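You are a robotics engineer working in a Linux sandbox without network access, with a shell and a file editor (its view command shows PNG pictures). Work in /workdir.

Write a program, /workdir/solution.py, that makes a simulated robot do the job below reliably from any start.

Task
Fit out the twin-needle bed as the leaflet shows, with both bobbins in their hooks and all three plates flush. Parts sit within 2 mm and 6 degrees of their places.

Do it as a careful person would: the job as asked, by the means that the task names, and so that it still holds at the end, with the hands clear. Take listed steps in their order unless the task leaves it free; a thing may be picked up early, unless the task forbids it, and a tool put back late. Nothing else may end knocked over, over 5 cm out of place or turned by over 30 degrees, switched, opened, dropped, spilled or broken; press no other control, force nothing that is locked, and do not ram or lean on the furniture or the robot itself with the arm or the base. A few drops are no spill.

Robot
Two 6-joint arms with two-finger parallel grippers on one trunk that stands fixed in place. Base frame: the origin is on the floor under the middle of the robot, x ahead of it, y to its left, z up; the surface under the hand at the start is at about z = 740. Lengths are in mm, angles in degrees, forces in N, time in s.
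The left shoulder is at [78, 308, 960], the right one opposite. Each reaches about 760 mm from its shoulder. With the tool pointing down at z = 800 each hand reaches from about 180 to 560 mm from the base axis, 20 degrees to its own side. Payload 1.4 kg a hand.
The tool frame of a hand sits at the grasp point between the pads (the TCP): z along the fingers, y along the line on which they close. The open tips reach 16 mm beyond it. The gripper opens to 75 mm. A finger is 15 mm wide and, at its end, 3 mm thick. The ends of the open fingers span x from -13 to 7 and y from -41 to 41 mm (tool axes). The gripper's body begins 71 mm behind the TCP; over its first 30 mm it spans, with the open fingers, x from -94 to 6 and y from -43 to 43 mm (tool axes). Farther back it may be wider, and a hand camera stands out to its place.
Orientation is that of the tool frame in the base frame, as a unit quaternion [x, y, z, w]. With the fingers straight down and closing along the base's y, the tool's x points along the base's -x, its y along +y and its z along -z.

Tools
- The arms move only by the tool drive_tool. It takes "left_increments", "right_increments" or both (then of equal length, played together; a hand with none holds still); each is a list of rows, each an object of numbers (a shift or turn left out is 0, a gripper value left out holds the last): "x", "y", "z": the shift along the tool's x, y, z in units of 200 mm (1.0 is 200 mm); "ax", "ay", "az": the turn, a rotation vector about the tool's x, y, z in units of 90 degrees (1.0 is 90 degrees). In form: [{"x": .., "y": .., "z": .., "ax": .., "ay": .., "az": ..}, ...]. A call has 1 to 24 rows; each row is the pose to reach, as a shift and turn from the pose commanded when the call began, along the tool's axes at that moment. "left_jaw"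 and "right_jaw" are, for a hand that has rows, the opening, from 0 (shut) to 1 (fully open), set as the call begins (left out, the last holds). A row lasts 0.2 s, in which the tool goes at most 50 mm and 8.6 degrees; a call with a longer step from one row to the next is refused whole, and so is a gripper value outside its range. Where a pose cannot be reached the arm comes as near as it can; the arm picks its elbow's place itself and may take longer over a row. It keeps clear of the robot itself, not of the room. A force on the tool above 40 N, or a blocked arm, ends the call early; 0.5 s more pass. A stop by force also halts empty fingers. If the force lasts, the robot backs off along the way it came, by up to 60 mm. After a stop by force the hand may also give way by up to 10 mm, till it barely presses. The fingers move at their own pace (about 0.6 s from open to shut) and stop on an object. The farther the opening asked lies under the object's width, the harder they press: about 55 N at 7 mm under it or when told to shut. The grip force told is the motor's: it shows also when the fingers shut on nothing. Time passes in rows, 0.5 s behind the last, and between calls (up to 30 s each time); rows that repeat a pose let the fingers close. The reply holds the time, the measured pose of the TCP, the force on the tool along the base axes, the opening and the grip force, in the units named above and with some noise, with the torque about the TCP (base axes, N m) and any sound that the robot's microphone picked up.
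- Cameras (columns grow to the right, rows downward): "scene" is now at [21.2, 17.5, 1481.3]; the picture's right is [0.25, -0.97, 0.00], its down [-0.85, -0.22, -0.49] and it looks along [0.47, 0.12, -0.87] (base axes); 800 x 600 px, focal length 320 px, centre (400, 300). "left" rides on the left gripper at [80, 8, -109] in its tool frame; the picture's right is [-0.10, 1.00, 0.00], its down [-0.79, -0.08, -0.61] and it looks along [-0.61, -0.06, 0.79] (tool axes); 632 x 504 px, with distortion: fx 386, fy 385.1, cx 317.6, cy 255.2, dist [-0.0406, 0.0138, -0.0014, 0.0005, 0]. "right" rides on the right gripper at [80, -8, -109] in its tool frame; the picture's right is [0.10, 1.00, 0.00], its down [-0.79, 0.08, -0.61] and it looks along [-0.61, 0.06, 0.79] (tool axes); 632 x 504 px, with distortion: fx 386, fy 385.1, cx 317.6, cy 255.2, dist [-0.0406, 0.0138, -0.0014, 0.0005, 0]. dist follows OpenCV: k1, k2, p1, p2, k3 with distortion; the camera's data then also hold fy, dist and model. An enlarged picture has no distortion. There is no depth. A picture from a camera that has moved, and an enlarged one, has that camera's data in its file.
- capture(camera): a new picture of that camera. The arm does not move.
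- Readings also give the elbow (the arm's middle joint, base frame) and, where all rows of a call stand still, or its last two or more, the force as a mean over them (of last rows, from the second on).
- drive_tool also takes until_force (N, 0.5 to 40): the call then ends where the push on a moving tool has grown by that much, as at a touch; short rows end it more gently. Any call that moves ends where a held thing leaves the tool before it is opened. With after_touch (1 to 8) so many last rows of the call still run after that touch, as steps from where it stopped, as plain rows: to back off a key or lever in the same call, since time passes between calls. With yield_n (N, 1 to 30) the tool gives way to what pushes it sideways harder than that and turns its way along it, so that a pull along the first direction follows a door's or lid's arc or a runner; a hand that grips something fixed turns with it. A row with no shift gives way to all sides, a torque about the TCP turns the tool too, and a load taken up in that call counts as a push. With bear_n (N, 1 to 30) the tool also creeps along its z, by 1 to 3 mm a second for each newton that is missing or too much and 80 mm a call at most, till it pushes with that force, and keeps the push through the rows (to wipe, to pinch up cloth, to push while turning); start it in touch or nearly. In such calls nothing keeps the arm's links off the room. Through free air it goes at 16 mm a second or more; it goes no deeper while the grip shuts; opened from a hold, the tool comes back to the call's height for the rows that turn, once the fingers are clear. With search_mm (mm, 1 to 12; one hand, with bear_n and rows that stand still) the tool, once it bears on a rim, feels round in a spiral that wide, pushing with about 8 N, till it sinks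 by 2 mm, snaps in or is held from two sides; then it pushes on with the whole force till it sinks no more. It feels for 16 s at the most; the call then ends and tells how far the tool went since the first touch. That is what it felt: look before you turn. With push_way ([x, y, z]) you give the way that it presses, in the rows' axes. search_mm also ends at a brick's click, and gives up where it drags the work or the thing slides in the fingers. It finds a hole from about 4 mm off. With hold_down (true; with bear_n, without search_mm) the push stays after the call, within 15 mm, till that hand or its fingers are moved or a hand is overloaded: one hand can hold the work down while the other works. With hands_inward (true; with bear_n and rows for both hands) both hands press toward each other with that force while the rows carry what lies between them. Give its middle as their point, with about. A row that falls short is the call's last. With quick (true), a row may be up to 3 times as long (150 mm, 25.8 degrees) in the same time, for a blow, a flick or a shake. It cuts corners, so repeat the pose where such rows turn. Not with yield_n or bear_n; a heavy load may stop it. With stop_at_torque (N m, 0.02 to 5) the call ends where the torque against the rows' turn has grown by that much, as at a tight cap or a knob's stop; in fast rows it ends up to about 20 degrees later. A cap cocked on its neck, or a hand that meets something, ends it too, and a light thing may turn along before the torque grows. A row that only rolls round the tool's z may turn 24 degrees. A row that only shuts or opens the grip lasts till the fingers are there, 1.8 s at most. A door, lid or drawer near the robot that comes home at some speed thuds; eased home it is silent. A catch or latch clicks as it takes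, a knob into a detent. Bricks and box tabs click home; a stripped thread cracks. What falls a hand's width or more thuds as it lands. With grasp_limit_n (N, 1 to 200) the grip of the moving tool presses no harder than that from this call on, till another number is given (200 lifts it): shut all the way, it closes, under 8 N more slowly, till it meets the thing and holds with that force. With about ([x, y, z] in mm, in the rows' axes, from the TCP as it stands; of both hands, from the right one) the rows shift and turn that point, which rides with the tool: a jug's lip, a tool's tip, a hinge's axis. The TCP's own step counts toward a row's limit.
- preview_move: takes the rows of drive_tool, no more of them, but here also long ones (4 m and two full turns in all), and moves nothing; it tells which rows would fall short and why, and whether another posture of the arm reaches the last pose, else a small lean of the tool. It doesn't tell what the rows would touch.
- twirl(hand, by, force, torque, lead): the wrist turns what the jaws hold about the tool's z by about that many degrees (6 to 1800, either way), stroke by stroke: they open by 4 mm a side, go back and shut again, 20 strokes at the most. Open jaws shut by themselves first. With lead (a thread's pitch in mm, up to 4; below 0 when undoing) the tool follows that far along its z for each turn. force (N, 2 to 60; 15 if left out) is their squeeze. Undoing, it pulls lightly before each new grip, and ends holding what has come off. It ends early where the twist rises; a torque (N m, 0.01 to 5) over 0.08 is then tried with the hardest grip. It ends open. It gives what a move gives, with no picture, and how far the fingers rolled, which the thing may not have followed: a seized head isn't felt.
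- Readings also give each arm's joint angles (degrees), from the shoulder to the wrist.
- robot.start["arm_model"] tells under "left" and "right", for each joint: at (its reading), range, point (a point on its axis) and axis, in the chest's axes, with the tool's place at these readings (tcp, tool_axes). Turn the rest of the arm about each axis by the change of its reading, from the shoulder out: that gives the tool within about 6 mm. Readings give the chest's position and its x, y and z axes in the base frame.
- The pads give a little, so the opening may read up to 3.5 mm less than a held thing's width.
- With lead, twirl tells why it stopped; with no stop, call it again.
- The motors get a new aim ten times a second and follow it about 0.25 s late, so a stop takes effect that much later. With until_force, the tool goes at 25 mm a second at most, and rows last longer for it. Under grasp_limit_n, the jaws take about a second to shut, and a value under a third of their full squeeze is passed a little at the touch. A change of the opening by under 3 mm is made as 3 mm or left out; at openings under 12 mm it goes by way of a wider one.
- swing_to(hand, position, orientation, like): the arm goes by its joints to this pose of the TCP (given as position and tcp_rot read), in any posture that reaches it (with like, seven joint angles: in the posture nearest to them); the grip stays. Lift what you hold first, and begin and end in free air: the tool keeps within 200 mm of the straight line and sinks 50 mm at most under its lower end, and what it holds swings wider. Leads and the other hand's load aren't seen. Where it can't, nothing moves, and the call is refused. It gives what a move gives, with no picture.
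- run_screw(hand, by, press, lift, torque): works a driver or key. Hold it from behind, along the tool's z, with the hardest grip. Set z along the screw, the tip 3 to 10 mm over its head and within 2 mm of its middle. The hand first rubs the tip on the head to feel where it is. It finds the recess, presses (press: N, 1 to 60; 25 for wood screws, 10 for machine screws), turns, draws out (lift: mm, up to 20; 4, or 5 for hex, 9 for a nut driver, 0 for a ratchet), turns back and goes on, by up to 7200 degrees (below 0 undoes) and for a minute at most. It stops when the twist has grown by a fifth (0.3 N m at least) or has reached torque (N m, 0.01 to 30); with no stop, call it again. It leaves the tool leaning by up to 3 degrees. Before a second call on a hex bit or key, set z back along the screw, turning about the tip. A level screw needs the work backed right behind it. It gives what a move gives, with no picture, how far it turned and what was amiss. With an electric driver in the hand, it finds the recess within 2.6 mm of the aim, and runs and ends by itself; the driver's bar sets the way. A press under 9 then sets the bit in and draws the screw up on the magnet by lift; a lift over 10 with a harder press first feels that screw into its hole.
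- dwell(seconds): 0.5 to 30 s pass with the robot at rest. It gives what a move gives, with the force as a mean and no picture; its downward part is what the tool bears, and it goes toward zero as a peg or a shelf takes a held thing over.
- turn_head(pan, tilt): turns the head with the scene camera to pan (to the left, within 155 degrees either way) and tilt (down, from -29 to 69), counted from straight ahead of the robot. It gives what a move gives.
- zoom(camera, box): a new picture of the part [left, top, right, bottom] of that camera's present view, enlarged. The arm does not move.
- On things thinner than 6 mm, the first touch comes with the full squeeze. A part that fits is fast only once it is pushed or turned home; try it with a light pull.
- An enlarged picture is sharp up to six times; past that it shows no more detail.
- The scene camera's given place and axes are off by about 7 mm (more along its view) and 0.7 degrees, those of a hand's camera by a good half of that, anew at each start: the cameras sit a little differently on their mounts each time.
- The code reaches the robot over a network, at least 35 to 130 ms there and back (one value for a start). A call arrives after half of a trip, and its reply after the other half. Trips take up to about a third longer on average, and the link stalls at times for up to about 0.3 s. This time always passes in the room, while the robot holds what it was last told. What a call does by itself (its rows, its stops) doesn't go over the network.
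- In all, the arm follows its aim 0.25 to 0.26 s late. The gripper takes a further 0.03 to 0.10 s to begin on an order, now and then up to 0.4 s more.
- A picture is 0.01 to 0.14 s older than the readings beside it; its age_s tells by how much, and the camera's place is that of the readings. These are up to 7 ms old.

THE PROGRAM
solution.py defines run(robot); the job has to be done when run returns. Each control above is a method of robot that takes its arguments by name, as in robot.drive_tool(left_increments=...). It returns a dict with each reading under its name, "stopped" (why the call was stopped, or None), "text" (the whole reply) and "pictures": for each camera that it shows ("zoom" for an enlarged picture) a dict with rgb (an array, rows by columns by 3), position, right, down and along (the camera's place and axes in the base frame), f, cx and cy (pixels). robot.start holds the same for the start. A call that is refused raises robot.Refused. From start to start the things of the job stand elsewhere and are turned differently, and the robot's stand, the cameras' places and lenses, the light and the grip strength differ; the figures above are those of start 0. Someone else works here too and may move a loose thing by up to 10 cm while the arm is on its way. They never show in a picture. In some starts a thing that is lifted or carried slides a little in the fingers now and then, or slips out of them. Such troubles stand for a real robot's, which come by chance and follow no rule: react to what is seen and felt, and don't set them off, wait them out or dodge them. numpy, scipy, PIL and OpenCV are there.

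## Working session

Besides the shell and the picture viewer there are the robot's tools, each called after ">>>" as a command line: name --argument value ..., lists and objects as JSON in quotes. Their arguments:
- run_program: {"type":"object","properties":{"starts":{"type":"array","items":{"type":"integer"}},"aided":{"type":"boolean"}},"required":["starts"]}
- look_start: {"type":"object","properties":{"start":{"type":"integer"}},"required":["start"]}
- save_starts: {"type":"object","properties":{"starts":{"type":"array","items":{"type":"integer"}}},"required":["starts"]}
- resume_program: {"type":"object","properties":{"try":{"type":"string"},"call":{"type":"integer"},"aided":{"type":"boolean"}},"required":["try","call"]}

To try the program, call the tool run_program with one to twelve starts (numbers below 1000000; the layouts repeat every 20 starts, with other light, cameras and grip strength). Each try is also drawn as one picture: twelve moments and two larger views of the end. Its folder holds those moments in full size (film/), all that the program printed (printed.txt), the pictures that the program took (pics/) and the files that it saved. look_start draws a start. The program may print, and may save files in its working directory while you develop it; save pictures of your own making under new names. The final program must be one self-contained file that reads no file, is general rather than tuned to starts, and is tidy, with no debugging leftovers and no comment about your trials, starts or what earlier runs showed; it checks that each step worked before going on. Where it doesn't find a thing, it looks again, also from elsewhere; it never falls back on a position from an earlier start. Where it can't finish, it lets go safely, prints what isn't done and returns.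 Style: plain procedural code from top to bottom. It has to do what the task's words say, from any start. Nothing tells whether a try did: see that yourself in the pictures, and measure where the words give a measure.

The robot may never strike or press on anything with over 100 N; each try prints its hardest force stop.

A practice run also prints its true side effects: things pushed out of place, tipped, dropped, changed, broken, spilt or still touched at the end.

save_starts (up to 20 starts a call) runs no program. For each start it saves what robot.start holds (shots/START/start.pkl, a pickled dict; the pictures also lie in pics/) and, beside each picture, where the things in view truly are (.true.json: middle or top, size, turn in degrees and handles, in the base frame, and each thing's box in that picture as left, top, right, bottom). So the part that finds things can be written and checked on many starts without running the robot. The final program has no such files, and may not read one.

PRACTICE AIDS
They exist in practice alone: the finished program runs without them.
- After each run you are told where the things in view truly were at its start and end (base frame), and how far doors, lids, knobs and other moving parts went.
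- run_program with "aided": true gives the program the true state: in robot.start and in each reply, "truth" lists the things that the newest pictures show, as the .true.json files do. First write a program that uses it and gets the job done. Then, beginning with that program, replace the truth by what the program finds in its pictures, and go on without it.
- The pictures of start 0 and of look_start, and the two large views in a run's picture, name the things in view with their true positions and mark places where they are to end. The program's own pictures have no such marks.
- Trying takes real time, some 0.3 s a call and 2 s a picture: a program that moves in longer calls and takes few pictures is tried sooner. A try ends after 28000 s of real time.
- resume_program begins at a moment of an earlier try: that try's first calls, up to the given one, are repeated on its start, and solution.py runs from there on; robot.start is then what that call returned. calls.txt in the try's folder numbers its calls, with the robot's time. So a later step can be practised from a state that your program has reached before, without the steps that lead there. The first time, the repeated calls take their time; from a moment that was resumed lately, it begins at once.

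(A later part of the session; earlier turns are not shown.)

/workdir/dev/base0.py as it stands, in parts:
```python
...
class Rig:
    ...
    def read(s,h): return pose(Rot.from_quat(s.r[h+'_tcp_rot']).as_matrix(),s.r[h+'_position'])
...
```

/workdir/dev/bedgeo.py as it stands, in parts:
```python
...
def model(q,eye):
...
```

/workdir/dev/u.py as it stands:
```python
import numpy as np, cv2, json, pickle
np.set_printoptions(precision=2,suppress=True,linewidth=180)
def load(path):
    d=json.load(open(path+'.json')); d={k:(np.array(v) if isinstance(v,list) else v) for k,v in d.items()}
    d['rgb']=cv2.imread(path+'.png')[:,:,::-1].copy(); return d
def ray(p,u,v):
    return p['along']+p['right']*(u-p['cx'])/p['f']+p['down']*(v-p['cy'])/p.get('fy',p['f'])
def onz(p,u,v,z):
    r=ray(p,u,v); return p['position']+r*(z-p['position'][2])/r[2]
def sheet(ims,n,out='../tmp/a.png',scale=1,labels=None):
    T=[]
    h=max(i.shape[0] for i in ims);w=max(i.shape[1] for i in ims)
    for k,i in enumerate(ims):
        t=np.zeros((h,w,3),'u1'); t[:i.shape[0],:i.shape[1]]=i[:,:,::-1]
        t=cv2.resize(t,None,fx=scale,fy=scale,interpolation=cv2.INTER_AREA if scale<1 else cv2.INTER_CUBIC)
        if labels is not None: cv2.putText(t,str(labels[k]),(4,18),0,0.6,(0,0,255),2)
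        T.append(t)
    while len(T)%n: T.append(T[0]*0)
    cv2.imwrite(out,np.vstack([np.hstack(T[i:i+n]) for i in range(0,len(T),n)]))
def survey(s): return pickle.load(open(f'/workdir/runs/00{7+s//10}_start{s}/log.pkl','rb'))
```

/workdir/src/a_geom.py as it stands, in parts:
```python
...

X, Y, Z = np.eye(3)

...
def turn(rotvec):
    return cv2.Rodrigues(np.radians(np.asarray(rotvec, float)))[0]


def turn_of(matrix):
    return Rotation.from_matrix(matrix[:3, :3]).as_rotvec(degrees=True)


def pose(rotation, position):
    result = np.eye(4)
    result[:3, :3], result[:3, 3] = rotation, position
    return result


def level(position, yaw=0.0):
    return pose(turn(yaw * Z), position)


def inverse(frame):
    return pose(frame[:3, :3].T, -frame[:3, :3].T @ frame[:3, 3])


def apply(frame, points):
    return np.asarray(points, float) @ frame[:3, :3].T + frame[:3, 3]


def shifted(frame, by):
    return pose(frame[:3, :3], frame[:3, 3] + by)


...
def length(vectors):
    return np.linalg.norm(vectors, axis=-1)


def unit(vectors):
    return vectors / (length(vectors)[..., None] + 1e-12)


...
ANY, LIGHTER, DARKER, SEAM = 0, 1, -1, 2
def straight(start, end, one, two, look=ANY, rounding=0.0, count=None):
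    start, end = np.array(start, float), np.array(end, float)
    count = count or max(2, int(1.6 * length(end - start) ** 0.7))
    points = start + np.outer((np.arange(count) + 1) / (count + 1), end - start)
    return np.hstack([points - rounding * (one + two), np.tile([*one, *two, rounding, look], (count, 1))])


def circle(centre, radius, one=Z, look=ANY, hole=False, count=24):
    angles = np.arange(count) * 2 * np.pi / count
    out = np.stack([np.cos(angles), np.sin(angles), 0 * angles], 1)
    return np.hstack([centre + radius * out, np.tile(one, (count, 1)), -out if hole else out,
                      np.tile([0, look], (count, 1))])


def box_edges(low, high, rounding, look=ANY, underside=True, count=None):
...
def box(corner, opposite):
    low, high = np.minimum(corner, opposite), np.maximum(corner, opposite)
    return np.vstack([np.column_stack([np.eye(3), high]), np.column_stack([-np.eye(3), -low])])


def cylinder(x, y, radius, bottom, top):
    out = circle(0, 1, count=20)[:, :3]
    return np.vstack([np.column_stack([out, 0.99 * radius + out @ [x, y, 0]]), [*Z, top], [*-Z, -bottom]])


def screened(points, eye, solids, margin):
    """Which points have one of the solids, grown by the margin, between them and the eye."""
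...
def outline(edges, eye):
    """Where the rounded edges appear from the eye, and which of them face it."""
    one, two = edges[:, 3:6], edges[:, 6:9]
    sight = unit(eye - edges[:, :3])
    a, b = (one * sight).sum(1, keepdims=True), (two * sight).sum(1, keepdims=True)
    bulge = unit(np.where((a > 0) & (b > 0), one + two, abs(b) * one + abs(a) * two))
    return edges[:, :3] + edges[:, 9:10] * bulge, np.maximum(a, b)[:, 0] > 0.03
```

View /workdir/tmp/a.png

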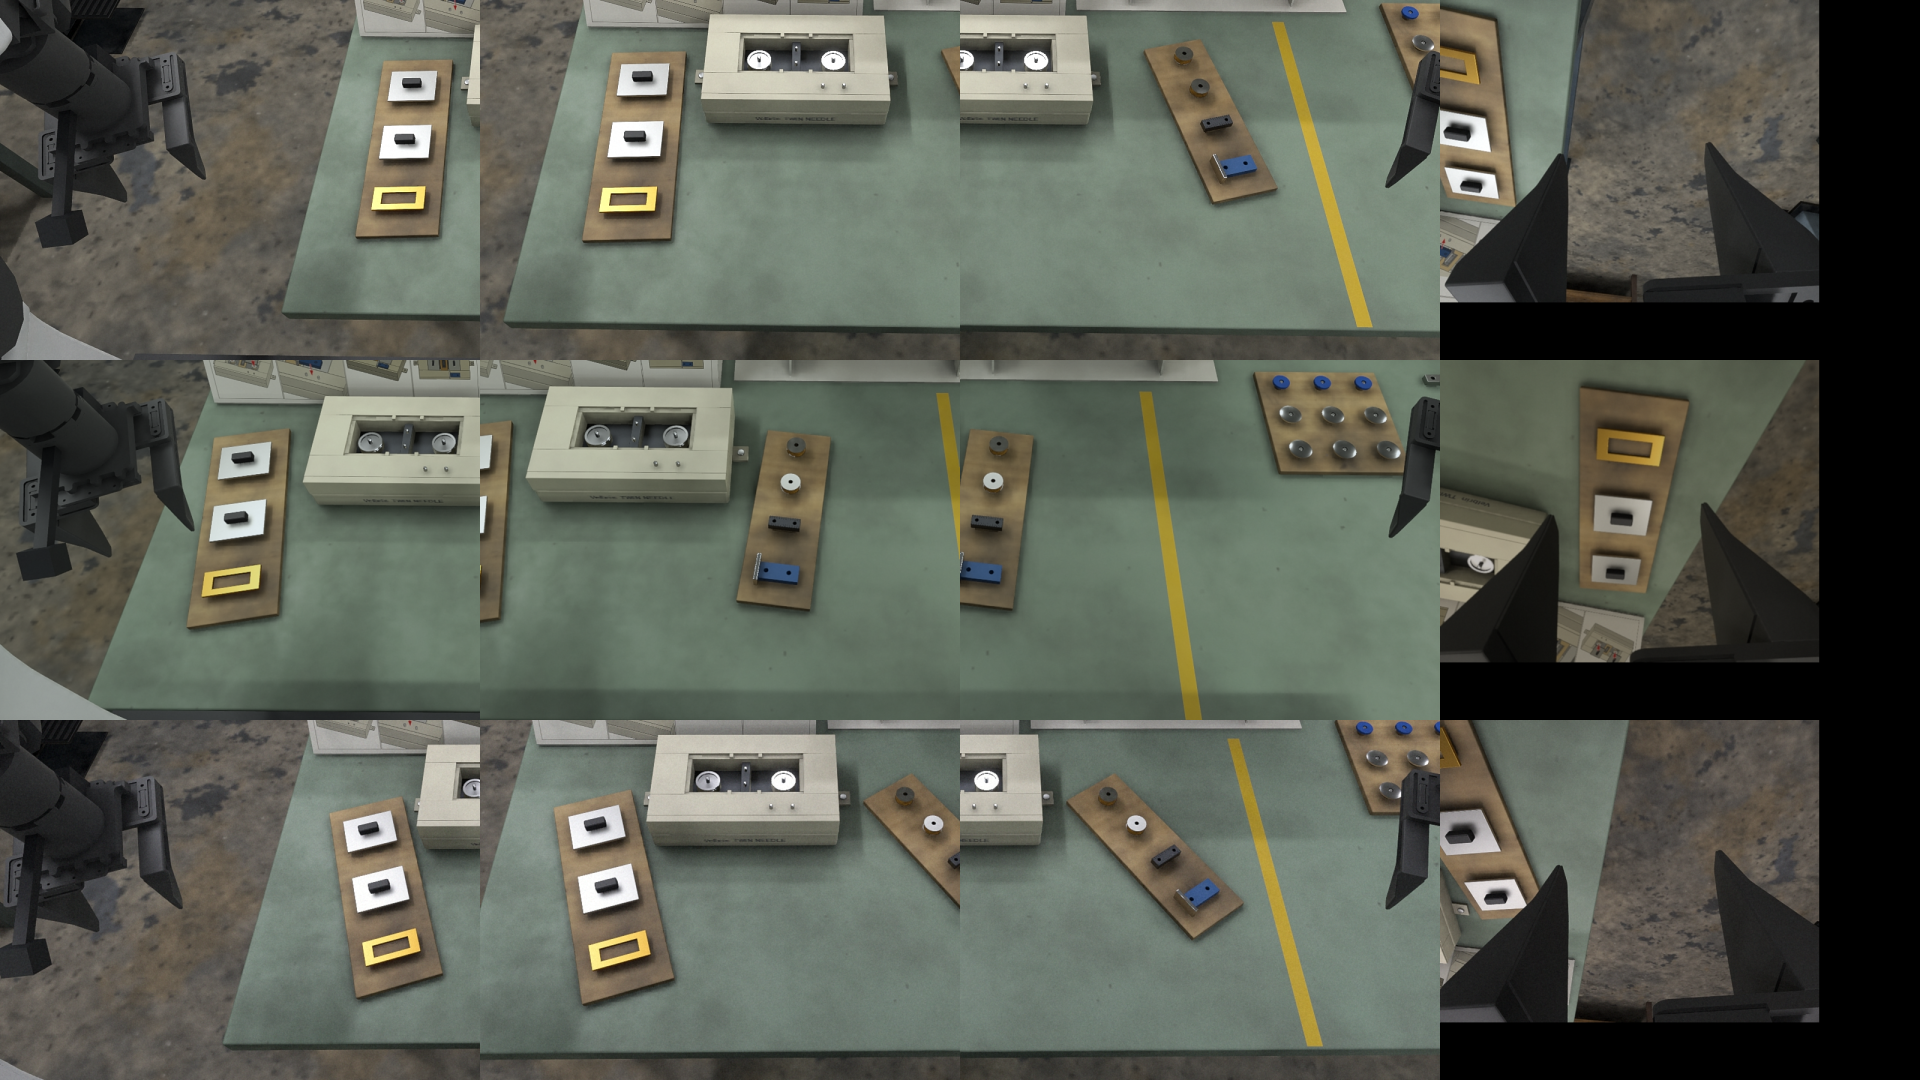

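```bash
cd /workdir; cat > src/b_models.py <<'E'


def block(low, high, rounding):
    """The solid core of a box with rounded edges."""
    return box(np.add(low, rounding / 2), np.subtract(high, rounding / 2))


def shape(edges, solids):
    return {'edges': np.vstack(edges), 'solids': solids}


def bed_shape():
    """Origin in the middle of the opening, level with the top; x away from the robot."""
    edges = [straight([-80, -125, 0], [-80, 125, 0], Z, -X, LIGHTER), straight([70, -125, 0], [70, 125, 0], Z, X),
             straight([-70, -125, 0], [-70, 125, 0], Z, X, SEAM)]
    solids = [box([-29, -5.7, -30], [29, 5.7, -11])]
    for s in (1, -1):
        edges += [straight([-80, s * 125, 0], [70, s * 125, 0], Z, s * Y),
                  straight([-35, s * 79.4, 0], [35, s * 79.4, 0], Z, -s * Y, LIGHTER),
                  straight([-29, s * 74.2, -4.1], [29, s * 74.2, -4.1], Z, -s * Y, LIGHTER),
                  straight([-29, s * 5.7, -11], [29, s * 5.7, -11], Z, s * Y, count=14),
                  circle([0, s * 52, -15.8], 16.7, count=20)]
        solids += [box([s * 35.6, -125, -56], [s * 69, 125, 0]), box([-36, s * 79.4, -56], [36, s * 125, 0]),
                   box([s * 29.1, -80, -56], [s * 40, 80, -4.1]), box([-36, s * 74.2, -56], [36, s * 90, -4.1]),
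                   cylinder(0, s * 52, 16.7, -30, -19)]
        for t in (1, -1):
            for near, far in ((0, 17), (23, 77)):
                edges += [straight([s * 35.6, t * near, 0], [s * 35.6, t * far, 0], Z, -s * X, LIGHTER),
                          straight([s * 29.1, t * near, -4.1], [s * 29.1, t * far, -4.1], Z, -s * X, LIGHTER)]
            edges += [straight([s * 35.4, t * 80, 0], [s * 35.4, t * 125, 0], Z, X, SEAM),
                      straight([s * 29, t * 17.4, 0], [s * 35, t * 17.4, 0], Z, -t * Y, LIGHTER),
                      straight([s * 29, t * 22.4, 0], [s * 35, t * 22.4, 0], Z, t * Y, LIGHTER),
                      straight([s * 29, t * 17.4, 0], [s * 29, t * 22.4, 0], Z, -s * X, LIGHTER)]
            solids += [box([s * 29, t * 17.4, -5], [s * 40, t * 22.4, 0])]
    return shape(edges, solids)


def bobbin_shape():
    """Like every part, it has its origin in its underside and x along its length."""
    edges = [circle([0, 0, 11], 13, count=64), circle([0, 0, 11], 3.1, hole=True, count=16),
             circle([0, 0, 0], 13, -Z, count=48)]
    return shape(edges, [cylinder(0, 0, 12.4, 0, 11), cylinder(0, 0, 13, 10, 11)])


def dog_shape():
    body = [-20, -7, 0], [20, 7, 9.1], 0.6
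    holes = [circle([s * 13, 0, 9.1], 2.5, hole=True, count=16) for s in (1, -1)]
    return shape([box_edges(*body)] + holes, [block(*body)])


def plate_shape():
    edges, solids = [box_edges([-35, -17, 0], [35, 17, 4], 0.3)], []
    for s in (1, -1):
        for height, face in ((4, Z), (0, -Z)):
            edges += [straight([-23, s * 8.8, height], [23, s * 8.8, height], face, -s * Y),
                      straight([s * 23, -8.8, height], [s * 23, 8.8, height], face, -s * X)]
        solids += [box([-34.8, s * 8.9, 0.1], [34.8, s * 16.8, 3.9]), box([s * 23.1, -16.8, 0.1], [s * 34.8, 16.8, 3.9])]
    return shape(edges, solids)


def cover_shape():
    sheet, handle = ([-35, -28, 0], [35, 28, 4], 0.3), ([-13.5, -5.5, 4], [13.5, 5.5, 16], 2)
    return shape([box_edges(*sheet), box_edges(*handle, count=6)], [block(*sheet), block(*handle)])


def guide_shape():
    body, fence = ([-26, -11, 0], [22.3, 11, 9], 0.5), ([22.3, -18, 0], [26.7, 18, 18], 0.5)
    holes = [circle([s * 14, 0, 9], 3, hole=True, count=16) for s in (1, -1)]
    return shape([box_edges(*body), box_edges(*fence)] + holes, [block(*body), block(*fence)])
E
cat > src/c_vision.py <<'E'


# ---------------------------------------------------------------- vision
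# A view is a pinhole picture with its camera's pose.  A blocker is (solids, pose, margin):
# something that may stand between the camera and the shape that is looked for.

def view_of(picture):
    axes = np.column_stack([picture['right'], picture['down'], picture['along']])
    return {'image': cv2.GaussianBlur(np.asarray(picture['rgb'], np.float32), (0, 0), 0.6),
            'f': picture['f'], 'centre': np.array([picture['cx'], picture['cy']]) - 0.5,
            'pose': pose(Rotation.from_matrix(axes).as_matrix(), picture['position'])}


def project(view, points):
    local = (points - view['pose'][:3, 3]) @ view['pose'][:3, :3]
    return local[..., :2] / local[..., 2:].clip(1) * view['f'] + view['centre']


def scale_at(view, frame):
    """Pixels per mm at this place."""
    return view['f'] / max(60.0, (frame[:3, 3] - view['pose'][:3, 3]) @ view['pose'][:3, 2])


def sample(view, pixels):
    pixels = pixels.astype(np.float32)
    return cv2.remap(view['image'], pixels[..., 0], pixels[..., 1], cv2.INTER_LINEAR, borderMode=cv2.BORDER_REPLICATE)


def visible_edges(view, model, frame, blockers):
    """The edge samples in sight: points, pixels, picture normals toward face one, looks."""
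    eye = view['pose'][:3, 3]
    local_eye = apply(inverse(frame), eye)
    local, seen = outline(model['edges'], local_eye)
    points = apply(frame, local)
    pixels = project(view, points)
    seen &= ((pixels > 4) & (pixels < np.array(view['image'].shape[1::-1]) - 5)).all(1)
    seen[seen] = ~screened(local[seen], local_eye, model['solids'], -0.15)
    for solids, place, margin in blockers:
        back = inverse(place)
        seen[seen] = ~screened(apply(back, points[seen]), apply(back, eye), solids, margin)
    edges, points, pixels = model['edges'][seen], points[seen], pixels[seen]
    along = np.cross(edges[:, 3:6], edges[:, 6:9]) @ frame[:3, :3].T
    normals = unit(project(view, points + 0.1 * along) - pixels)[:, ::-1] * [1, -1]
    return points, pixels, normals, edges[:, 10]


def edge_hits(view, pixels, normals, looks, reach):
    """Every edge in the picture across each sample: its offset in pixels and strength (0 to 1)."""
    steps = np.arange(-reach - 1, reach + 2)
    lines = pixels[:, None] + normals[:, None] * steps[:, None]
    strips = [sample(view, lines + side * normals[:, None, ::-1] * [1, -1]) for side in (-2, -1, 0, 1, 2)]
    profile = np.mean(strips, 0)
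    slope = gaussian_filter1d(profile, 0.7, axis=1, order=1)
    signed = length(slope) * np.sign(slope.sum(2))
    trough = 2 * (np.roll(profile, 2, 1) + np.roll(profile, -2, 1) - 2 * profile).mean(2) - 2 * length(slope)
    looks = looks[:, None]
    response = np.where(looks == SEAM, trough, np.where(looks == ANY, abs(signed), looks * signed))
    before, peak, after = response[:, :-2], response[:, 1:-1], response[:, 2:]
    square = (peak - 0.4 * length(strips[-1] - strips[0])[:, 1:-1]).clip(0)
    strength = ((square - GRAIN) / (square + GRAIN)).clip(0) * (peak > before) * (peak >= after)
    return steps[1:-1] + (0.5 * (before - after) / (before - 2 * peak + after - 1e-9)).clip(-1, 1), strength


def fit(view, model, frame, expected, spread, blockers=(), reach=2.0):
    """Draws the pose onto the picture's edges; gives the share of them that is borne out, and the pose.

    The spread tells how far the pose may differ from the expected one, along and about its own axes.
    """
    stiffness = np.diag(1 / np.square(np.asarray(spread, float)))
    widest = max(3.0, reach * scale_at(view, frame))
    support = 0.0
    for span in (widest, max(2.0, widest / 3)):
        points, pixels, normals, looks = visible_edges(view, model, frame, blockers)
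        if len(points) < 20:
            return 0.0, frame
        offsets, strength = edge_hits(view, pixels, normals, looks, int(span) + 1)
        axes = frame[:3, :3].T
        motions = [*axes, *(np.radians(np.cross(axis, points - frame[:3, 3])) for axis in axes)]
        slopes = np.column_stack([((project(view, points + 0.01 * m) - pixels) * normals).sum(1) * 100 for m in motions])
        gap = inverse(frame) @ expected
        prior, step = np.concatenate([gap[:3, 3], turn_of(gap)]), np.zeros(6)
        for width in np.geomspace(span * 0.7, 0.8, 8):
            weights = strength * np.exp(-0.5 * ((offsets - (slopes @ step)[:, None]) / width) ** 2)
            best = np.arange(len(points)), weights.argmax(1)
            weighted = slopes.T * weights[best]
            step = np.linalg.solve(weighted @ slopes + stiffness, weighted @ offsets[best] + stiffness @ prior)
            support = weights[best].mean() - (step - prior) @ stiffness @ (step - prior) / (2 * len(points))
        frame = frame @ pose(turn(step[3:]), step[:3])
    return support, frame


def edge_maps(view, cell):
    """Coarse maps of edge strength: 16 by the direction of the lighter side, then 16 regardless of it."""
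    smooth = cv2.GaussianBlur(view['image'], (0, 0), 0.8)
    du, dv = cv2.Sobel(smooth, -1, 1, 0) / 8, cv2.Sobel(smooth, -1, 0, 1) / 8
    power = du ** 2 + dv ** 2
    channel = power.argmax(2)[..., None]
    angle = np.arctan2(np.take_along_axis(dv, channel, 2), np.take_along_axis(du, channel, 2))[..., 0]
    size = np.sqrt(power.sum(2))
    peaked = (size / (cv2.dilate(size, np.ones((5, 5))) + 1e-6)) ** 2
    strength = (120 * peaked * ((size - GRAIN) / (size + GRAIN)).clip(0)).astype(np.uint8)
    bins = np.floor(angle * 8 / np.pi).astype(int) % 16
    maps = np.array([cv2.dilate(strength * (bins == k), np.ones((cell + 1, cell + 1)))[::cell, ::cell] for k in range(16)])
    maps = np.maximum(maps, np.roll(maps, 1, 0))
    maps += np.array([cv2.dilate(layer, np.ones((3, 3))) for layer in maps])
    return np.concatenate([maps, np.maximum(maps, np.roll(maps, 8, 0))])


def slide(view, model, guesses, distance, blockers=()):
    """Slides each guessed pose across the picture to where its edges match best; the best come first."""
    scale = scale_at(view, guesses[0])
    cell = max(2, round(0.8 * scale))
    radius = int(distance * scale / cell) + 1
    maps = np.pad(edge_maps(view, cell), ((0, 0), (radius, radius + 1), (radius, radius + 1)))
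    windows = np.lib.stride_tricks.sliding_window_view(maps, (2 * radius + 1, 2 * radius + 1), (1, 2))
    matches = []
    for guess in guesses:
        _, pixels, normals, looks = visible_edges(view, model, guess, blockers)
        direction = np.round(np.arctan2(normals[:, 1], normals[:, 0]) * 8 / np.pi).astype(int)
        layers = (direction + 8 * (looks == DARKER)) % 16 + 16 * (abs(looks) != 1)
        columns, rows = np.round(pixels / cell).astype(int).T
        votes = windows[layers, rows, columns].sum(0, np.int32) / (len(layers) + 10)
        row, column = np.unravel_index(votes.argmax(), votes.shape)
        move = view['pose'][:3, :2] @ [column - radius, row - radius] * cell / scale_at(view, guess)
        matches.append((votes.max(), shifted(guess, move)))
    return [frame for _, frame in sorted(matches, key=lambda match: -match[0])]


def locate(view, model, expected, spread, blockers=(), count=60):
    """Searches for the shape within about twice the spread around the expected pose."""
    steps = np.random.default_rng(0).normal(size=(count, 6)) * spread * 0.8
    guesses = [expected] + [expected @ pose(turn(step[3:]), step[:3]) for step in steps]
    starts = [expected] + slide(view, model, guesses, 3 * max(spread[:3]), blockers)[:3 + count // 20]
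    return max((fit(view, model, start, expected, spread, blockers) for start in starts), key=lambda found: found[0])


def from_above(views):
    """Joins views taken from one point into a single one that looks straight down on the table."""
    eye = views[0]['pose'][:3, 3]
    scale = 1.6
    rows, columns = np.mgrid[:int(600 * scale), :int(1150 * scale)].astype(np.float32)
    points = np.dstack([780 - rows / scale, 650 - columns / scale, 0 * rows + TABLE])
    image, total = np.zeros(points.shape, np.float32), 1e-6
    for view in views:
        pixels = project(view, points)
        weight = np.minimum(pixels, view['image'].shape[1::-1] - pixels).min(2, keepdims=True).clip(0) ** 2
        image, total = image + weight * sample(view, pixels), total + weight
    return {'image': (image / total).astype(np.float32), 'f': scale * (eye[2] - TABLE),
            'centre': scale * np.array([650 - eye[1], 780 - eye[0]]), 'pose': pose(np.column_stack([-Y, -X, -Z]), eye)}
E
sed -i 's/^X, Y, Z = np.eye(3)$/X, Y, Z = np.eye(3)\nTABLE, BED_TOP = 740.0, 796.0\nGRAIN = 1.5/' src/a_geom.py
cat > dev/lib.py <<'E'
import glob,time
from u import sheet,survey,pickle
for f in sorted(glob.glob('/workdir/src/[a-y]_*.py')): exec(compile(open(f).read(),f,'exec'))
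def draw(view,items,z=1,im=None,gamma=.8):
    if im is None: im=cv2.resize((255*(view['image'].clip(0,255)/255.)**gamma).astype('u1'),None,fx=z,fy=z,interpolation=cv2.INTER_CUBIC)
    for k,(model,frame,*b) in enumerate(items):
        _,px,n,l=visible_edges(view,model,frame,b[0] if b else ())
        for q in (px+.5)*z-.5: cv2.circle(im,(int(q[0]*8),int(q[1]*8)),7,[(255,0,0),(0,255,0),(0,128,255),(255,0,255)][k%4],-1,cv2.LINE_AA,3)
    return im
E
cat > dev/t5.py <<'E'
from lib import *
import sys,json,u
BED=bed_shape();M=dict(bobbin=(bobbin_shape(),1,'bobbin'),dog=(dog_shape(),180,'dog'),plate=(plate_shape(),180,'throat'),cover=(cover_shape(),180,'cover'),guide=(guide_shape(),360,'guide'))
for s in map(int,sys.argv[1:]):
    L=u.survey(s);t=time.time();V=from_above([view_of(p) for p in L[1:4]]);t1=time.time()
    G=[level([x,y,BED_TOP],a) for x in(560,) for y in(-50,100,250) for a in np.arange(-3,3.1,1.5)]
    R=[fit(V,BED,g,g,[20,20,20,2,2,3],reach=4) for g in slide(V,BED,G,100)[:4]];sc,bed=max(R,key=lambda r:r[0])
    sc2,bed2=locate(V,BED,bed,[4,4,8,1,1,1],count=30)
    print(s,'bed',round(sc,2),round(sc2,2),bed[:3,3],bed2[:3,3],turn_of(bed2),round(t1-t,1),round(time.time()-t1,1));items=[(BED,bed2)]
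    for k,(m,per,nm) in M.items():
        t=time.time()
        G=[level([x,bed[1,3]+y,752],a) for x in(300,450,600) for y in range(-350,300,150) for a in range(0,per,6)]
        S=[]
        for g in slide(V,m,G,80):
            if sum(length(g[:3,3]-h[:3,3])<15 for h in S)<2: S.append(g)
            if len(S)>9: break
        R=sorted([fit(V,m,g,g,[20,20,6,1,1,10]) for g in S],key=lambda r:-r[0]);O=[]
        for r in R:
            if all(length(r[1][:2,3]-o[1][:2,3])>15 for o in O): O.append(r)
        T=[np.array(x['centre']) for x in L[0]['truth'] if nm in x['name'] and 'board' not in x['name']]
        print('   ',k,' '.join('%.2f%s'%(a,'*' if min(length(b[:2,3]-c[:2]) for c in T)<25 else '') for a,b in O[:4]),round(time.time()-t,1),end='')
        items+=[(m,o[1]) for o in O[:len(T)]]
    print()
    cv2.imwrite('../tmp/a.png',draw(V,items)[:,:,::-1])
E
cd dev; python t5.py 0 12
```

```text
0 bed 0.79 0.79 [552.23 113.63 792.31] [552.23 113.63 792.32] [-0.04  0.12 -0.05] 0.8 0.8
    bobbin 0.71* 0.29 0.26 0.25 0.2    dog 0.73* 0.43 0.41 0.33 0.7    plate 0.67* 0.35 0.31 0.28 1.1    cover 0.60* 0.60* 0.50 0.44 0.9    guide 0.63* 0.36 0.33 0.28 1.5
12 bed 0.8 0.8 [605.56  -1.   784.14] [605.58  -1.01 784.12] [-0.05  0.14 -0.73] 0.8 0.9
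    bobbin 0.64* 0.32 0.21 0.20 0.2    dog 0.72* 0.36 0.34 0.31 0.6    plate 0.67* 0.33 0.32 0.29 0.9    cover 0.63* 0.61* 0.48 0.46 0.8    guide 0.58* 0.32 0.31 0.29 1.5
```

View /workdir/tmp/a.png

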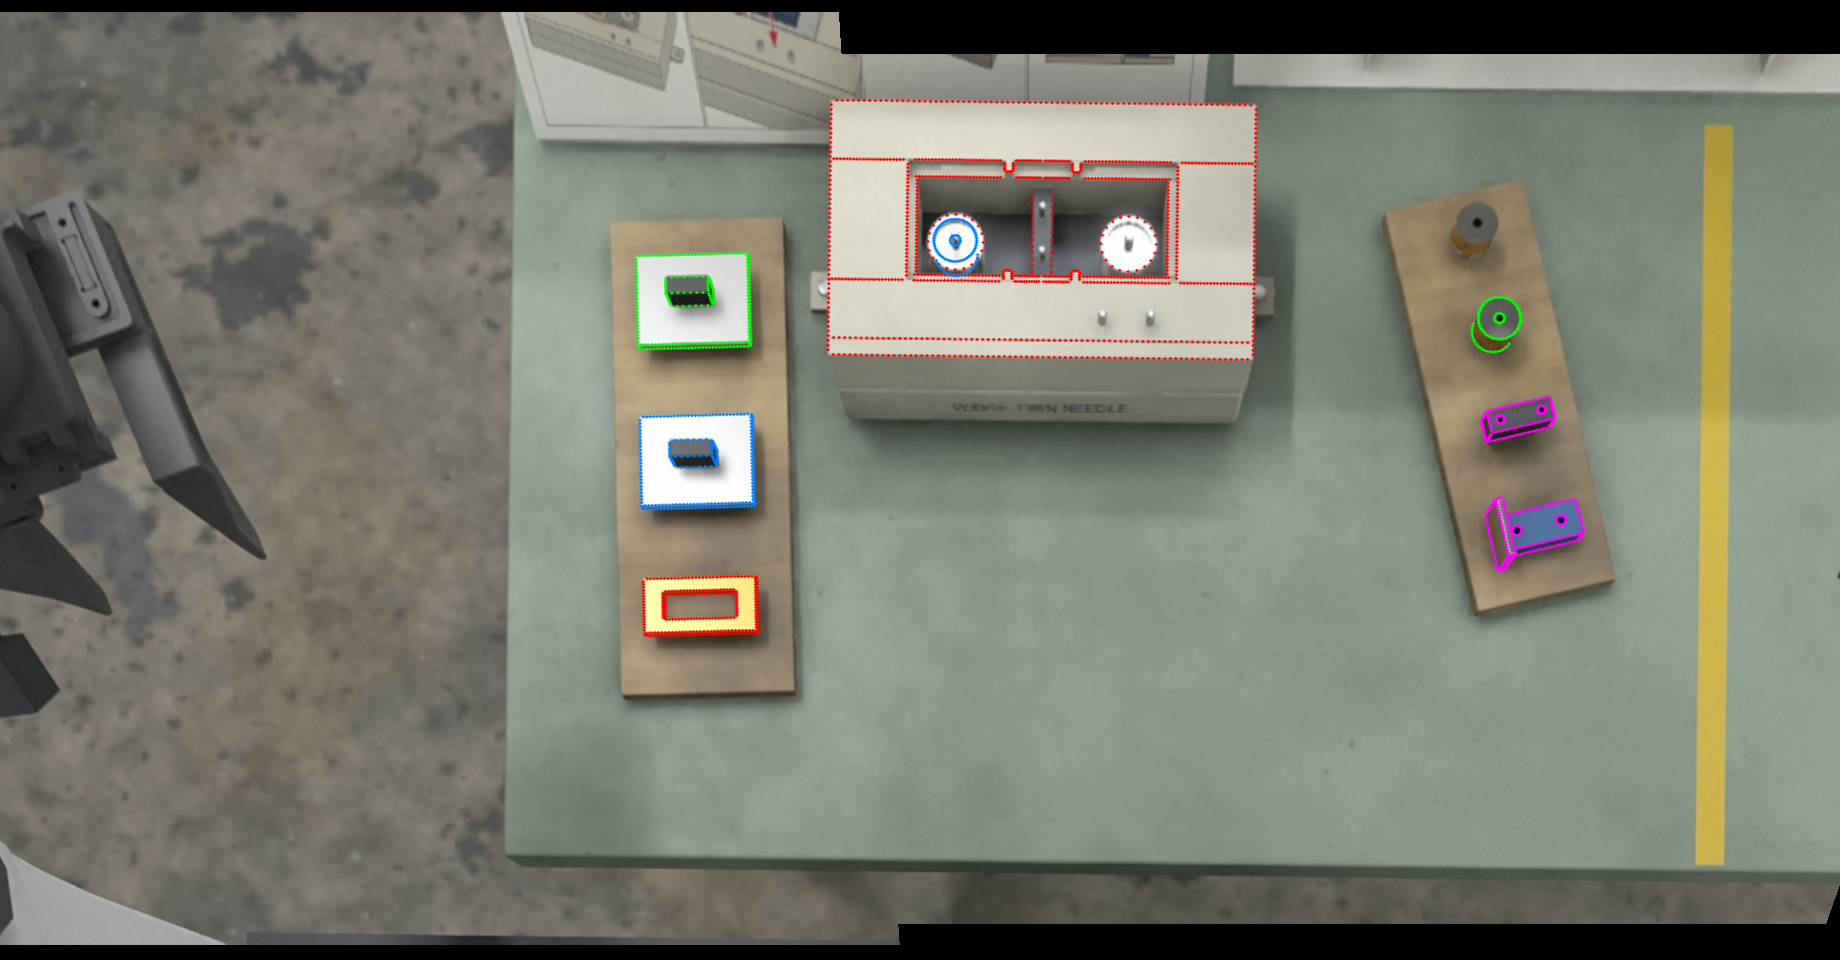

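```bash
cd /workdir; python - <<'E'
s=open('src/c_vision.py').read()
s=s.replace("""        row, column = np.unravel_index(votes.argmax(), votes.shape)
        move = view['pose'][:3, :2] @ [column - radius, row - radius] * cell / scale_at(view, guess)
        matches.append((votes.max(), shifted(guess, move)))
""","""        for _ in range(2):
            row, column = np.unravel_index(votes.argmax(), votes.shape)
            move = view['pose'][:3, :2] @ [column - radius, row - radius] * cell / scale_at(view, guess)
            matches.append((votes.max(), shifted(guess, move)))
            votes[max(0, row - 3):row + 4, max(0, column - 3):column + 4] = 0
""")
open('src/c_vision.py','w').write(s)
s=open('dev/t5.py').read()
s=s.replace("""print('   ',k,' '.join('%.2f%s'%(a,'*' if min(length(b[:2,3]-c[:2]) for c in T)<25 else '') for a,b in O[:4]),round(time.time()-t,1),end='')""","""P=dict(bobbin=[[-12,y,5] for y in(-4,-2,0,2,4)],dog=[[x,0,9] for x in(-6,-3,0,3,6)],plate=[[x,y,4] for x in(-29,29) for y in(-10,0,10)],cover=[[x,0,16] for x in(-8,-4,0,4,8)],guide=[[x,0,9] for x in(-6,-3,0,3,6)])[k]
        print('|',k[0],' '.join('%.2f%s'%(a,'*' if min(length(b[:2,3]-c[:2]) for c in T)<25 else '?')+','.join(str(int(v)) for v in np.median(sample(V,project(V,apply(b,P))[None])[0],0)) for a,b in O[len(T)-1:len(T)+1]),end='')""")
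s=s.replace("print(s,'bed',round(sc,2),round(sc2,2),bed[:3,3],bed2[:3,3],turn_of(bed2),round(t1-t,1),round(time.time()-t1,1))","print(s,round(sc2,2),end=' ');B[s]=bed2,V['pose']").replace("for s in map","B={}\nfor s in map")+"pickle.dump(B,open('beds.pkl','wb'))\n"
open('dev/t5.py','w').write(s)
E
cd dev; python t5.py $(seq 0 19)
```

```text
0 0.79 | b 0.63*69,49,19 0.29?168,178,194| d 0.73*49,53,63 0.43?46,75,123| p 0.67*233,206,108 0.36?129,133,126| c 0.59*77,82,92 0.50?31,33,33| g 0.63*46,75,123 0.33?76,68,59
1 0.83 | b 0.66*74,52,17 0.39?95,98,94| d 0.78*82,87,96 0.44?72,110,167| p 0.70*254,254,236 0.38?86,88,91| c 0.60*121,126,133 0.45?72,105,155| g 0.70*73,111,168 0.38*70,109,165
2 0.8 | b 0.67*83,56,20 0.30?117,117,122| d 0.76*53,54,62 0.40?52,80,127| p 0.67*245,204,104 0.35?39,39,42| c 0.58*80,80,88 0.50?60,59,56| g 0.62*53,82,129 0.35?81,68,57
3 0.77 | b 0.54*77,54,20 0.30?172,172,178| d 0.66*67,69,77 0.42?83,86,94| p 0.70*247,220,119 0.37?229,229,234| c 0.66*89,89,94 0.43?68,67,64| g 0.49*61,88,137 0.33?147,148,153
4 0.79 | b 0.53*77,56,20 0.36?111,119,120| d 0.73*65,72,79 0.40?93,85,72| p 0.67*206,172,77 0.35?75,77,70| c 0.65*86,92,96 0.49?38,39,36| g 0.63*62,95,144 0.35?40,41,36
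5 0.81 | b 0.58*87,60,20 0.42?148,146,140| d 0.71*78,80,82 0.45?80,76,63| p 0.66*254,254,216 0.38?188,182,160| c 0.61*124,122,120 0.51?40,39,35| g 0.58*70,104,149 0.34?72,69,58
6 0.79 | b 0.63*68,47,15 0.39?70,70,63| d 0.67*43,45,47 0.37?71,75,78| p 0.67*254,248,137 0.35?116,117,106| c 0.58*125,129,128 0.46?23,24,23| g 0.64*48,82,125 0.33?46,46,38
7 0.83 | b 0.59*66,45,14 0.39?96,96,93| d 0.70*83,87,97 0.35?72,108,162| p 0.68*246,254,210 0.32?59,61,63| c 0.60*126,128,133 0.48?40,41,39| g 0.65*72,107,163 0.37?94,98,86
8 0.83 | b 0.73*70,49,15 0.41?89,90,83| d 0.72*61,64,68 0.38?84,89,92| p 0.66*249,217,107 0.37?141,141,123| c 0.58*97,99,100 0.46?59,60,52| g 0.61*56,85,127 0.37*54,77,108
9 0.83 | b 0.73*98,69,26 0.38?85,85,83| d 0.73*74,77,86 0.40?82,81,73| p 0.69*254,254,176 0.36?165,164,152| c 0.61*107,109,117 0.46?74,74,67| g 0.65*68,104,163 0.35?192,193,195
10 0.82 | b 0.63*69,47,13 0.32?160,160,153| d 0.72*87,90,93 0.44?79,112,159| p 0.69*251,254,221 0.30?70,68,56| c 0.58*127,127,124 0.49?60,59,54| g 0.77*80,114,160 0.36?78,112,159
11 0.8 | b 0.55*70,50,16 0.33?91,93,86| d 0.69*67,72,75 0.37?56,84,121| p 0.68*222,204,107 0.32?69,70,58| c 0.58*69,72,72 0.39?46,65,93| g 0.62*57,86,123 0.35*56,75,98
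12 0.8 | b 0.54*84,59,21 0.33?244,246,247| d 0.72*70,73,78 0.36?85,87,94| p 0.67*254,242,139 0.33?58,60,61| c 0.61*90,92,93 0.48?52,51,46| g 0.58*62,93,141 0.32?70,69,60
13 0.79 | b 0.54*59,41,13 0.43?124,127,125| d 0.66*75,79,83 0.36?62,62,53| p 0.66*243,245,162 0.35?150,152,138| c 0.60*94,98,99 0.50?29,29,27| g 0.58?65,92,134 0.32?55,56,48
14 0.83 | b 0.62*83,53,17 0.40?91,89,80| d 0.76*78,76,78 0.39?89,90,91| p 0.71*254,251,147 0.37?169,160,139| c 0.59*104,100,98 0.47?54,50,46| g 0.63*69,93,131 0.32?68,64,53
15 0.83 | b 0.73*67,46,15 0.38?76,72,63| d 0.67*79,79,81 0.36?201,193,171| p 0.65*234,191,86 0.35?254,254,254| c 0.60*100,98,97 0.45?57,54,46| g 0.58*68,93,131 0.34?62,58,49
16 0.8 | b 0.49*56,40,11 0.40?67,71,70| d 0.76*62,67,74 0.37?52,80,124| p 0.67*157,130,58 0.36?125,129,121| c 0.57*74,80,86 0.51?31,33,34| g 0.64*52,80,124 0.30?50,52,46
17 0.77 | b 0.54*62,41,12 0.26?54,52,50| d 0.67*37,38,42 0.39?99,87,74| p 0.67*254,229,122 0.30?69,69,62| c 0.64*90,91,96 0.42?47,73,115| g 0.68*47,78,127 0.33?57,56,51
18 0.79 | b 0.78*75,52,15 0.47?78,79,72| d 0.69*66,69,74 0.40?60,88,131| p 0.71*254,241,137 0.36?161,160,143| c 0.60*101,102,105 0.49?29,30,28| g 0.59*61,88,131 0.34?209,212,214
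19 0.8 | b 0.65*76,53,17 0.44?86,86,82| d 0.73*61,63,69 0.39?83,87,92| p 0.68*254,248,147 0.37?127,125,113| c 0.55*98,99,101 0.40?206,205,187| g 0.66*61,93,144 0.33?67,67,57
```

```bash
cd /workdir/dev; cat > t6.py <<'E'
from lib import *
import u
ims=[]
for s,i in((11,4),(11,5),(7,5),(11,6),(11,7),(18,4)):
    p=u.survey(s)[i];v=view_of(p);h=p['cam'];T=u.survey(s)[7]['read'][h];w=p['r'][h+'_width']/2
    print(np.round((inverse(T)@v['pose'])[:3,3],2),turn_of(inverse(T)@v['pose']),w)
    r,c=np.mgrid[:420,:900]/7.
    P=np.dstack([0*r+7,c-450/7,25-r]);im=(255*(sample(v,project(v,apply(T,P)))/255)**.55).astype('u1')
    for z in(16,0,-10,-20,-30): im[int((25-z)*7),::3]=(255,0,0)
    for y in(-w,w,-w-10,w+10): im[::3,int(450+y*7)]=(255,0,0)
    ims.append(im)
sheet(ims,2)
E
python t6.py
```

```text
[  80.23    7.   -109.26] [-28.5  -31.51  91.9 ] 37.5
[  80.08   -8.85 -109.41] [-30.59 -27.74  81.1 ] 37.5
[  80.15   -9.18 -110.02] [-30.56 -27.59  80.92] 37.55
[  80.33    7.03 -109.27] [-28.49 -31.5   91.92] 5.6
[  80.09   -8.85 -109.31] [-30.65 -27.74  81.16] 13.2
[  79.89    7.81 -109.34] [-28.21 -31.42  92.09] 37.5
```

View /workdir/tmp/a.png

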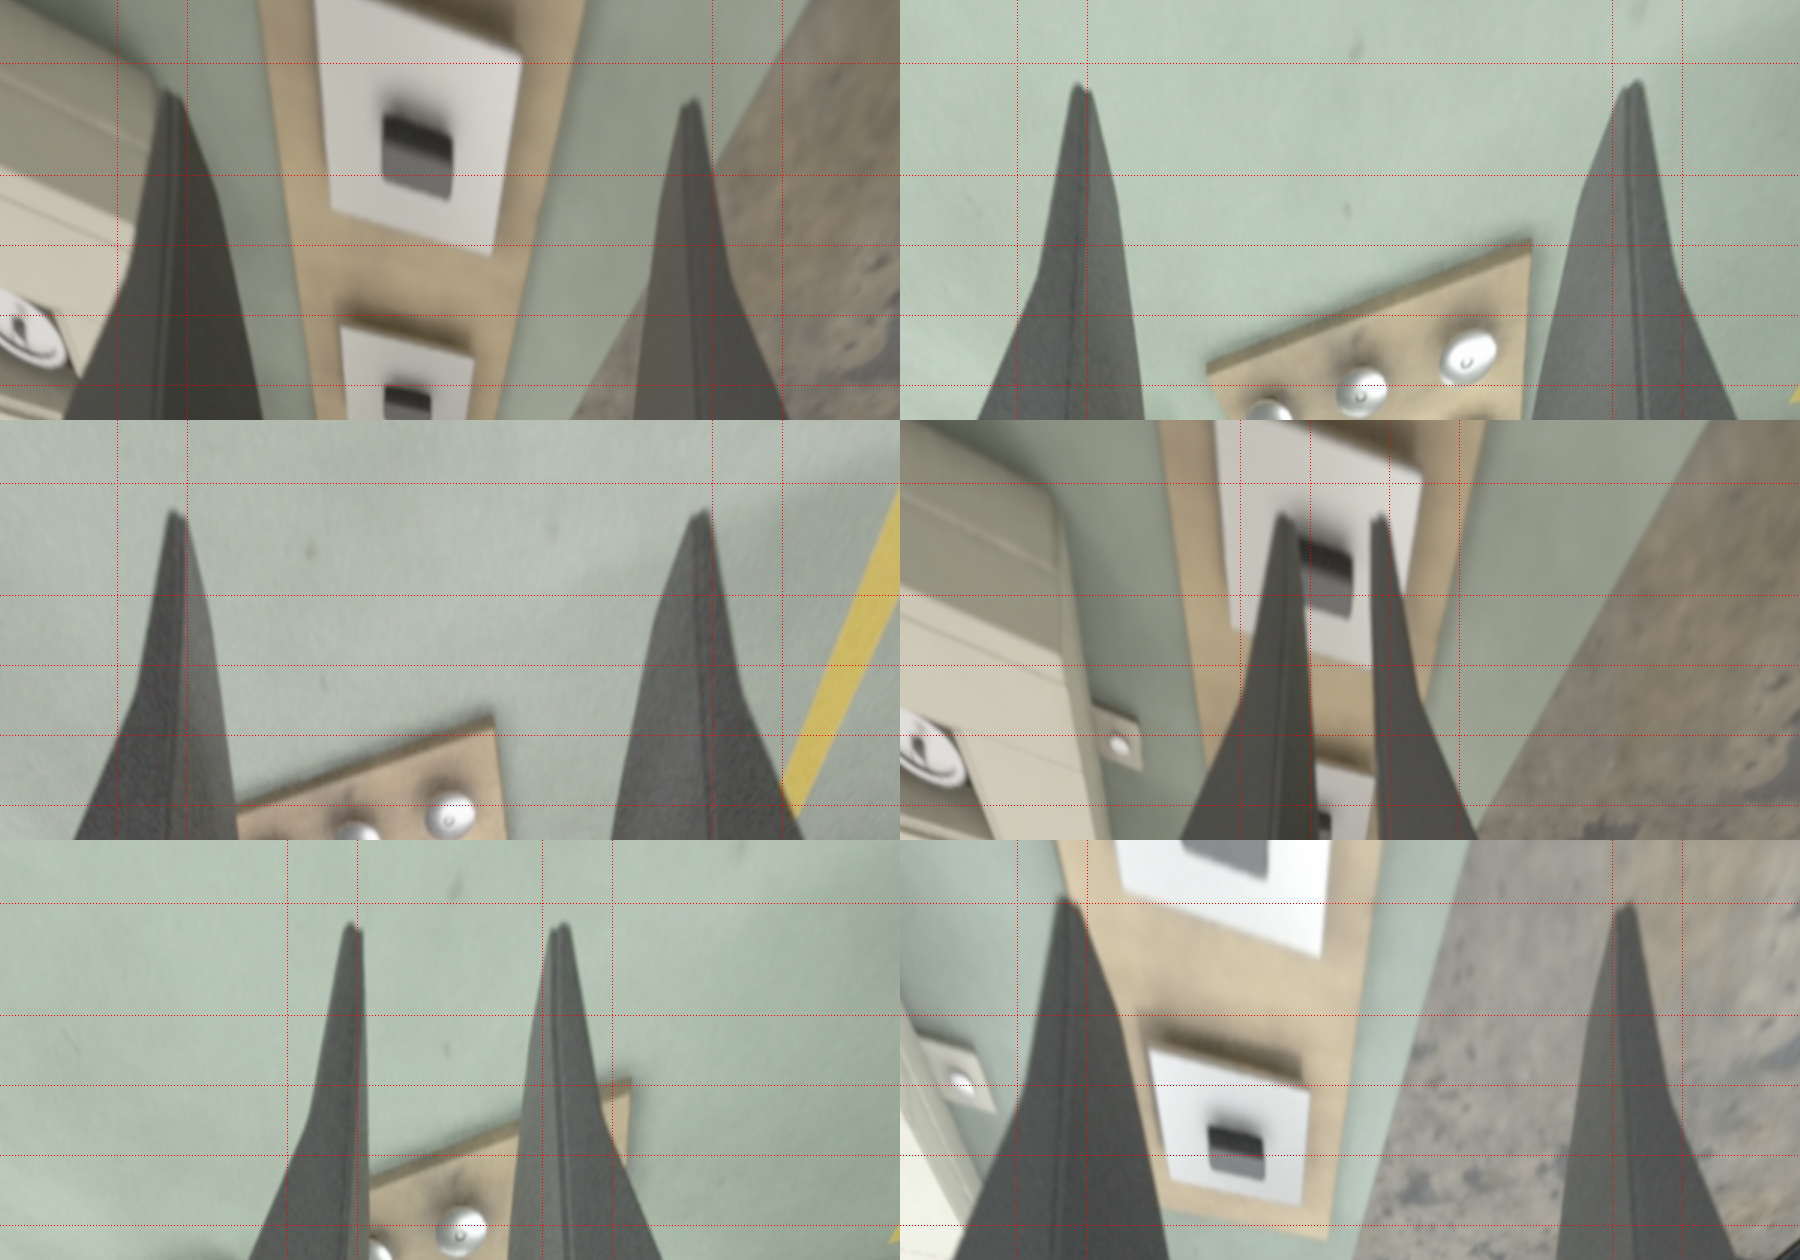

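```bash
cd /workdir/dev; cat >> lib.py <<'E'
def bundle(make,par,free,groups,frames,expected,spread,rounds=(6,4,3,2),stiff=.3):
    """groups: list of list of (view,arg,blockers)"""
    for span in rounds:
        n=len(free);N=n+6*len(frames);Js=[];O=[];S=[]
        for g,(G,F) in enumerate(zip(groups,frames)):
            for v,arg,bl in G:
                m=make(par,arg);pts,px,nr,lk=visible_edges(v,m,F,bl);eye=apply(inverse(F),v['pose'][:3,3])
                if len(pts)<5: continue
                allp=apply(F,outline(m['edges'],eye)[0]);idx=length(pts[:,None]-allp).argmin(1)
                J=np.zeros((len(pts),N))
                for j,k in enumerate(free):
                    q=dict(par);q[k]+=.01;J[:,j]=((project(v,apply(F,outline(make(q,arg)['edges'],eye)[0][idx]))-px)*nr).sum(1)*100
                ax=F[:3,:3].T
                for j,mo in enumerate([*ax,*(np.radians(np.cross(a,pts-F[:3,3])) for a in ax)]): J[:,n+6*g+j]=((project(v,pts+.01*mo)-px)*nr).sum(1)*100
                o,s=edge_hits(v,px,nr,lk,span+1);Js.append(J);O.append(o);S.append(s)
        J=np.vstack(Js);O=np.vstack(O);S=np.vstack(S);K=np.diag([stiff]*n+list(1/np.square(spread))*len(frames));x=np.zeros(N)
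        pr=np.concatenate([np.zeros(n)]+[np.r_[(inverse(F)@E)[:3,3],turn_of(inverse(F)@E)] for F,E in zip(frames,expected)])
        for w in np.geomspace(span*.7,max(.8,span/3),6):
            W=S*np.exp(-.5*((O-(J@x)[:,None])/w)**2);b=np.arange(len(W)),W.argmax(1);A=J.T*W[b];x=np.linalg.solve(A@J+K,A@O[b]+K@pr)
        for k,v in zip(free,x): par[k]+=v
        frames=[F@pose(turn(x[n+6*g+3:n+6*g+6]),x[n+6*g:n+6*g+3]) for g,F in enumerate(frames)]
    print('support',round(W[b].mean(),3),'med',round(np.median(abs(O[b]-J@x)),2),{k:round(float(par[k]),2) for k in free})
    return frames
E
cat > t7.py <<'E'
from lib import *
import u
MO={'left':pose(turn([-28.45,-31.38,91.78]),[80.48,7.1,-109.15]),'right':pose(turn([-30.57,-27.72,81.1]),[80.23,-8.42,-109.58])}
def mf(q,w):
    E=[]
    for s in(1,-1):
        def add(a,b,out,n):
            a,b=[np.array([p[0],s*(p[1]+w),p[2]]) for p in(a,b)];d=unit(b-a);one=np.array([.6,0,-.8]);one=unit(one-d*(one@d));two=np.cross(d,one);two*=np.sign(two@(np.array(out)*[1,s,1]))
            E.append(straight(a,b,one,two,DARKER,0,n))
        add([7,q['t0'],14],[7,q['t1'],-8],Y,16);add([7,q['t2'],-14],[7,q['t3'],-34],Y,16)
        add([7,1.1,16],[7,2.3,16],Z,3)
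        add([q['x0'],0,10],[q['x1'],0,-12],-Y,10);add([q['x2'],0,-20],[q['x3'],0,-45],-Y,16)
    return shape(E,[])
par=dict(t0=2.9,t1=6.2,t2=7.8,t3=15.5,x0=-9,x1=-30,x2=-36,x3=-55)
G=[];F=[]
for s in range(20):
    L=u.survey(s)
    for h,ii in(('left',(4,6)),('right',(5,7))):
        g=[]
        for i in ii:
            v=view_of(L[i]);v['pose']=MO[h];g.append((v,L[i]['r'][h+'_width']/2,()))
        G.append(g);F.append(locate(g[0][0],mf(par,37.5),np.eye(4),[4,4,4,.4,.4,.4])[1])
print(G[0][0][0]['f'],G[0][0][0]['centre'])
I=[np.eye(4)]*40
for rep in range(2):
    F=bundle(mf,par,list(par),G,F,I,[4,4,4,.3,.3,.3],(10,6,4,3,2))
    R=[locate(g[0][0],mf(par,37.5),np.eye(4),[4,4,4,.4,.4,.4]) for g in G];D=np.array([r[1][:3,3]-f[:3,3] for r,f in zip(R,F)]);F=[r[1] for r in R]
print(np.round([r[0] for r in R],2));A=np.array([np.r_[f[:3,3],turn_of(f)] for f in F]);print(A[::2].mean(0),A[1::2].mean(0),A.std(0),abs(A).max(0));print(D.std(0),abs(D).max(0))
sheet([draw(G[k][j][0],[(mf(par,G[k][j][1]),F[k])]) for k,j in((0,0),(6,0),(6,1),(7,1),(22,0),(24,0))],3)
E
python t7.py
```

```text
484.5 [317.9 301.8]
support 0.729 med 0.15 {'t0': 3.12, 't1': 7.01, 't2': 8.74, 't3': 17.12, 'x0': -10.32, 'x1': -25.91, 'x2': -30.6, 'x3': -48.56}
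support 0.729 med 0.15 {'t0': 3.12, 't1': 7.01, 't2': 8.74, 't3': 17.12, 'x0': -10.32, 'x1': -25.91, 'x2': -30.6, 'x3': -48.56}
[0.69 0.77 0.75 0.74 0.73 0.83 0.83 0.79 0.75 0.78 0.8  0.84 0.81 0.78 0.81 0.82 0.77 0.85 0.73 0.81 0.75 0.74 0.75 0.81 0.76 0.76 0.7  0.84 0.73 0.8  0.78 0.8  0.75 0.8  0.75
 0.81 0.82 0.83 0.8  0.75]
[ 0.45 -0.03 -1.46 -0.12 -0.17 -0.04] [-0.87 -0.84 -0.72  0.09 -0.11  0.07] [3.33 2.28 3.31 0.21 0.22 0.21] [9.08 4.86 9.49 0.61 0.61 0.46]
[0.09 0.06 0.2 ] [0.2  0.15 0.52]
```

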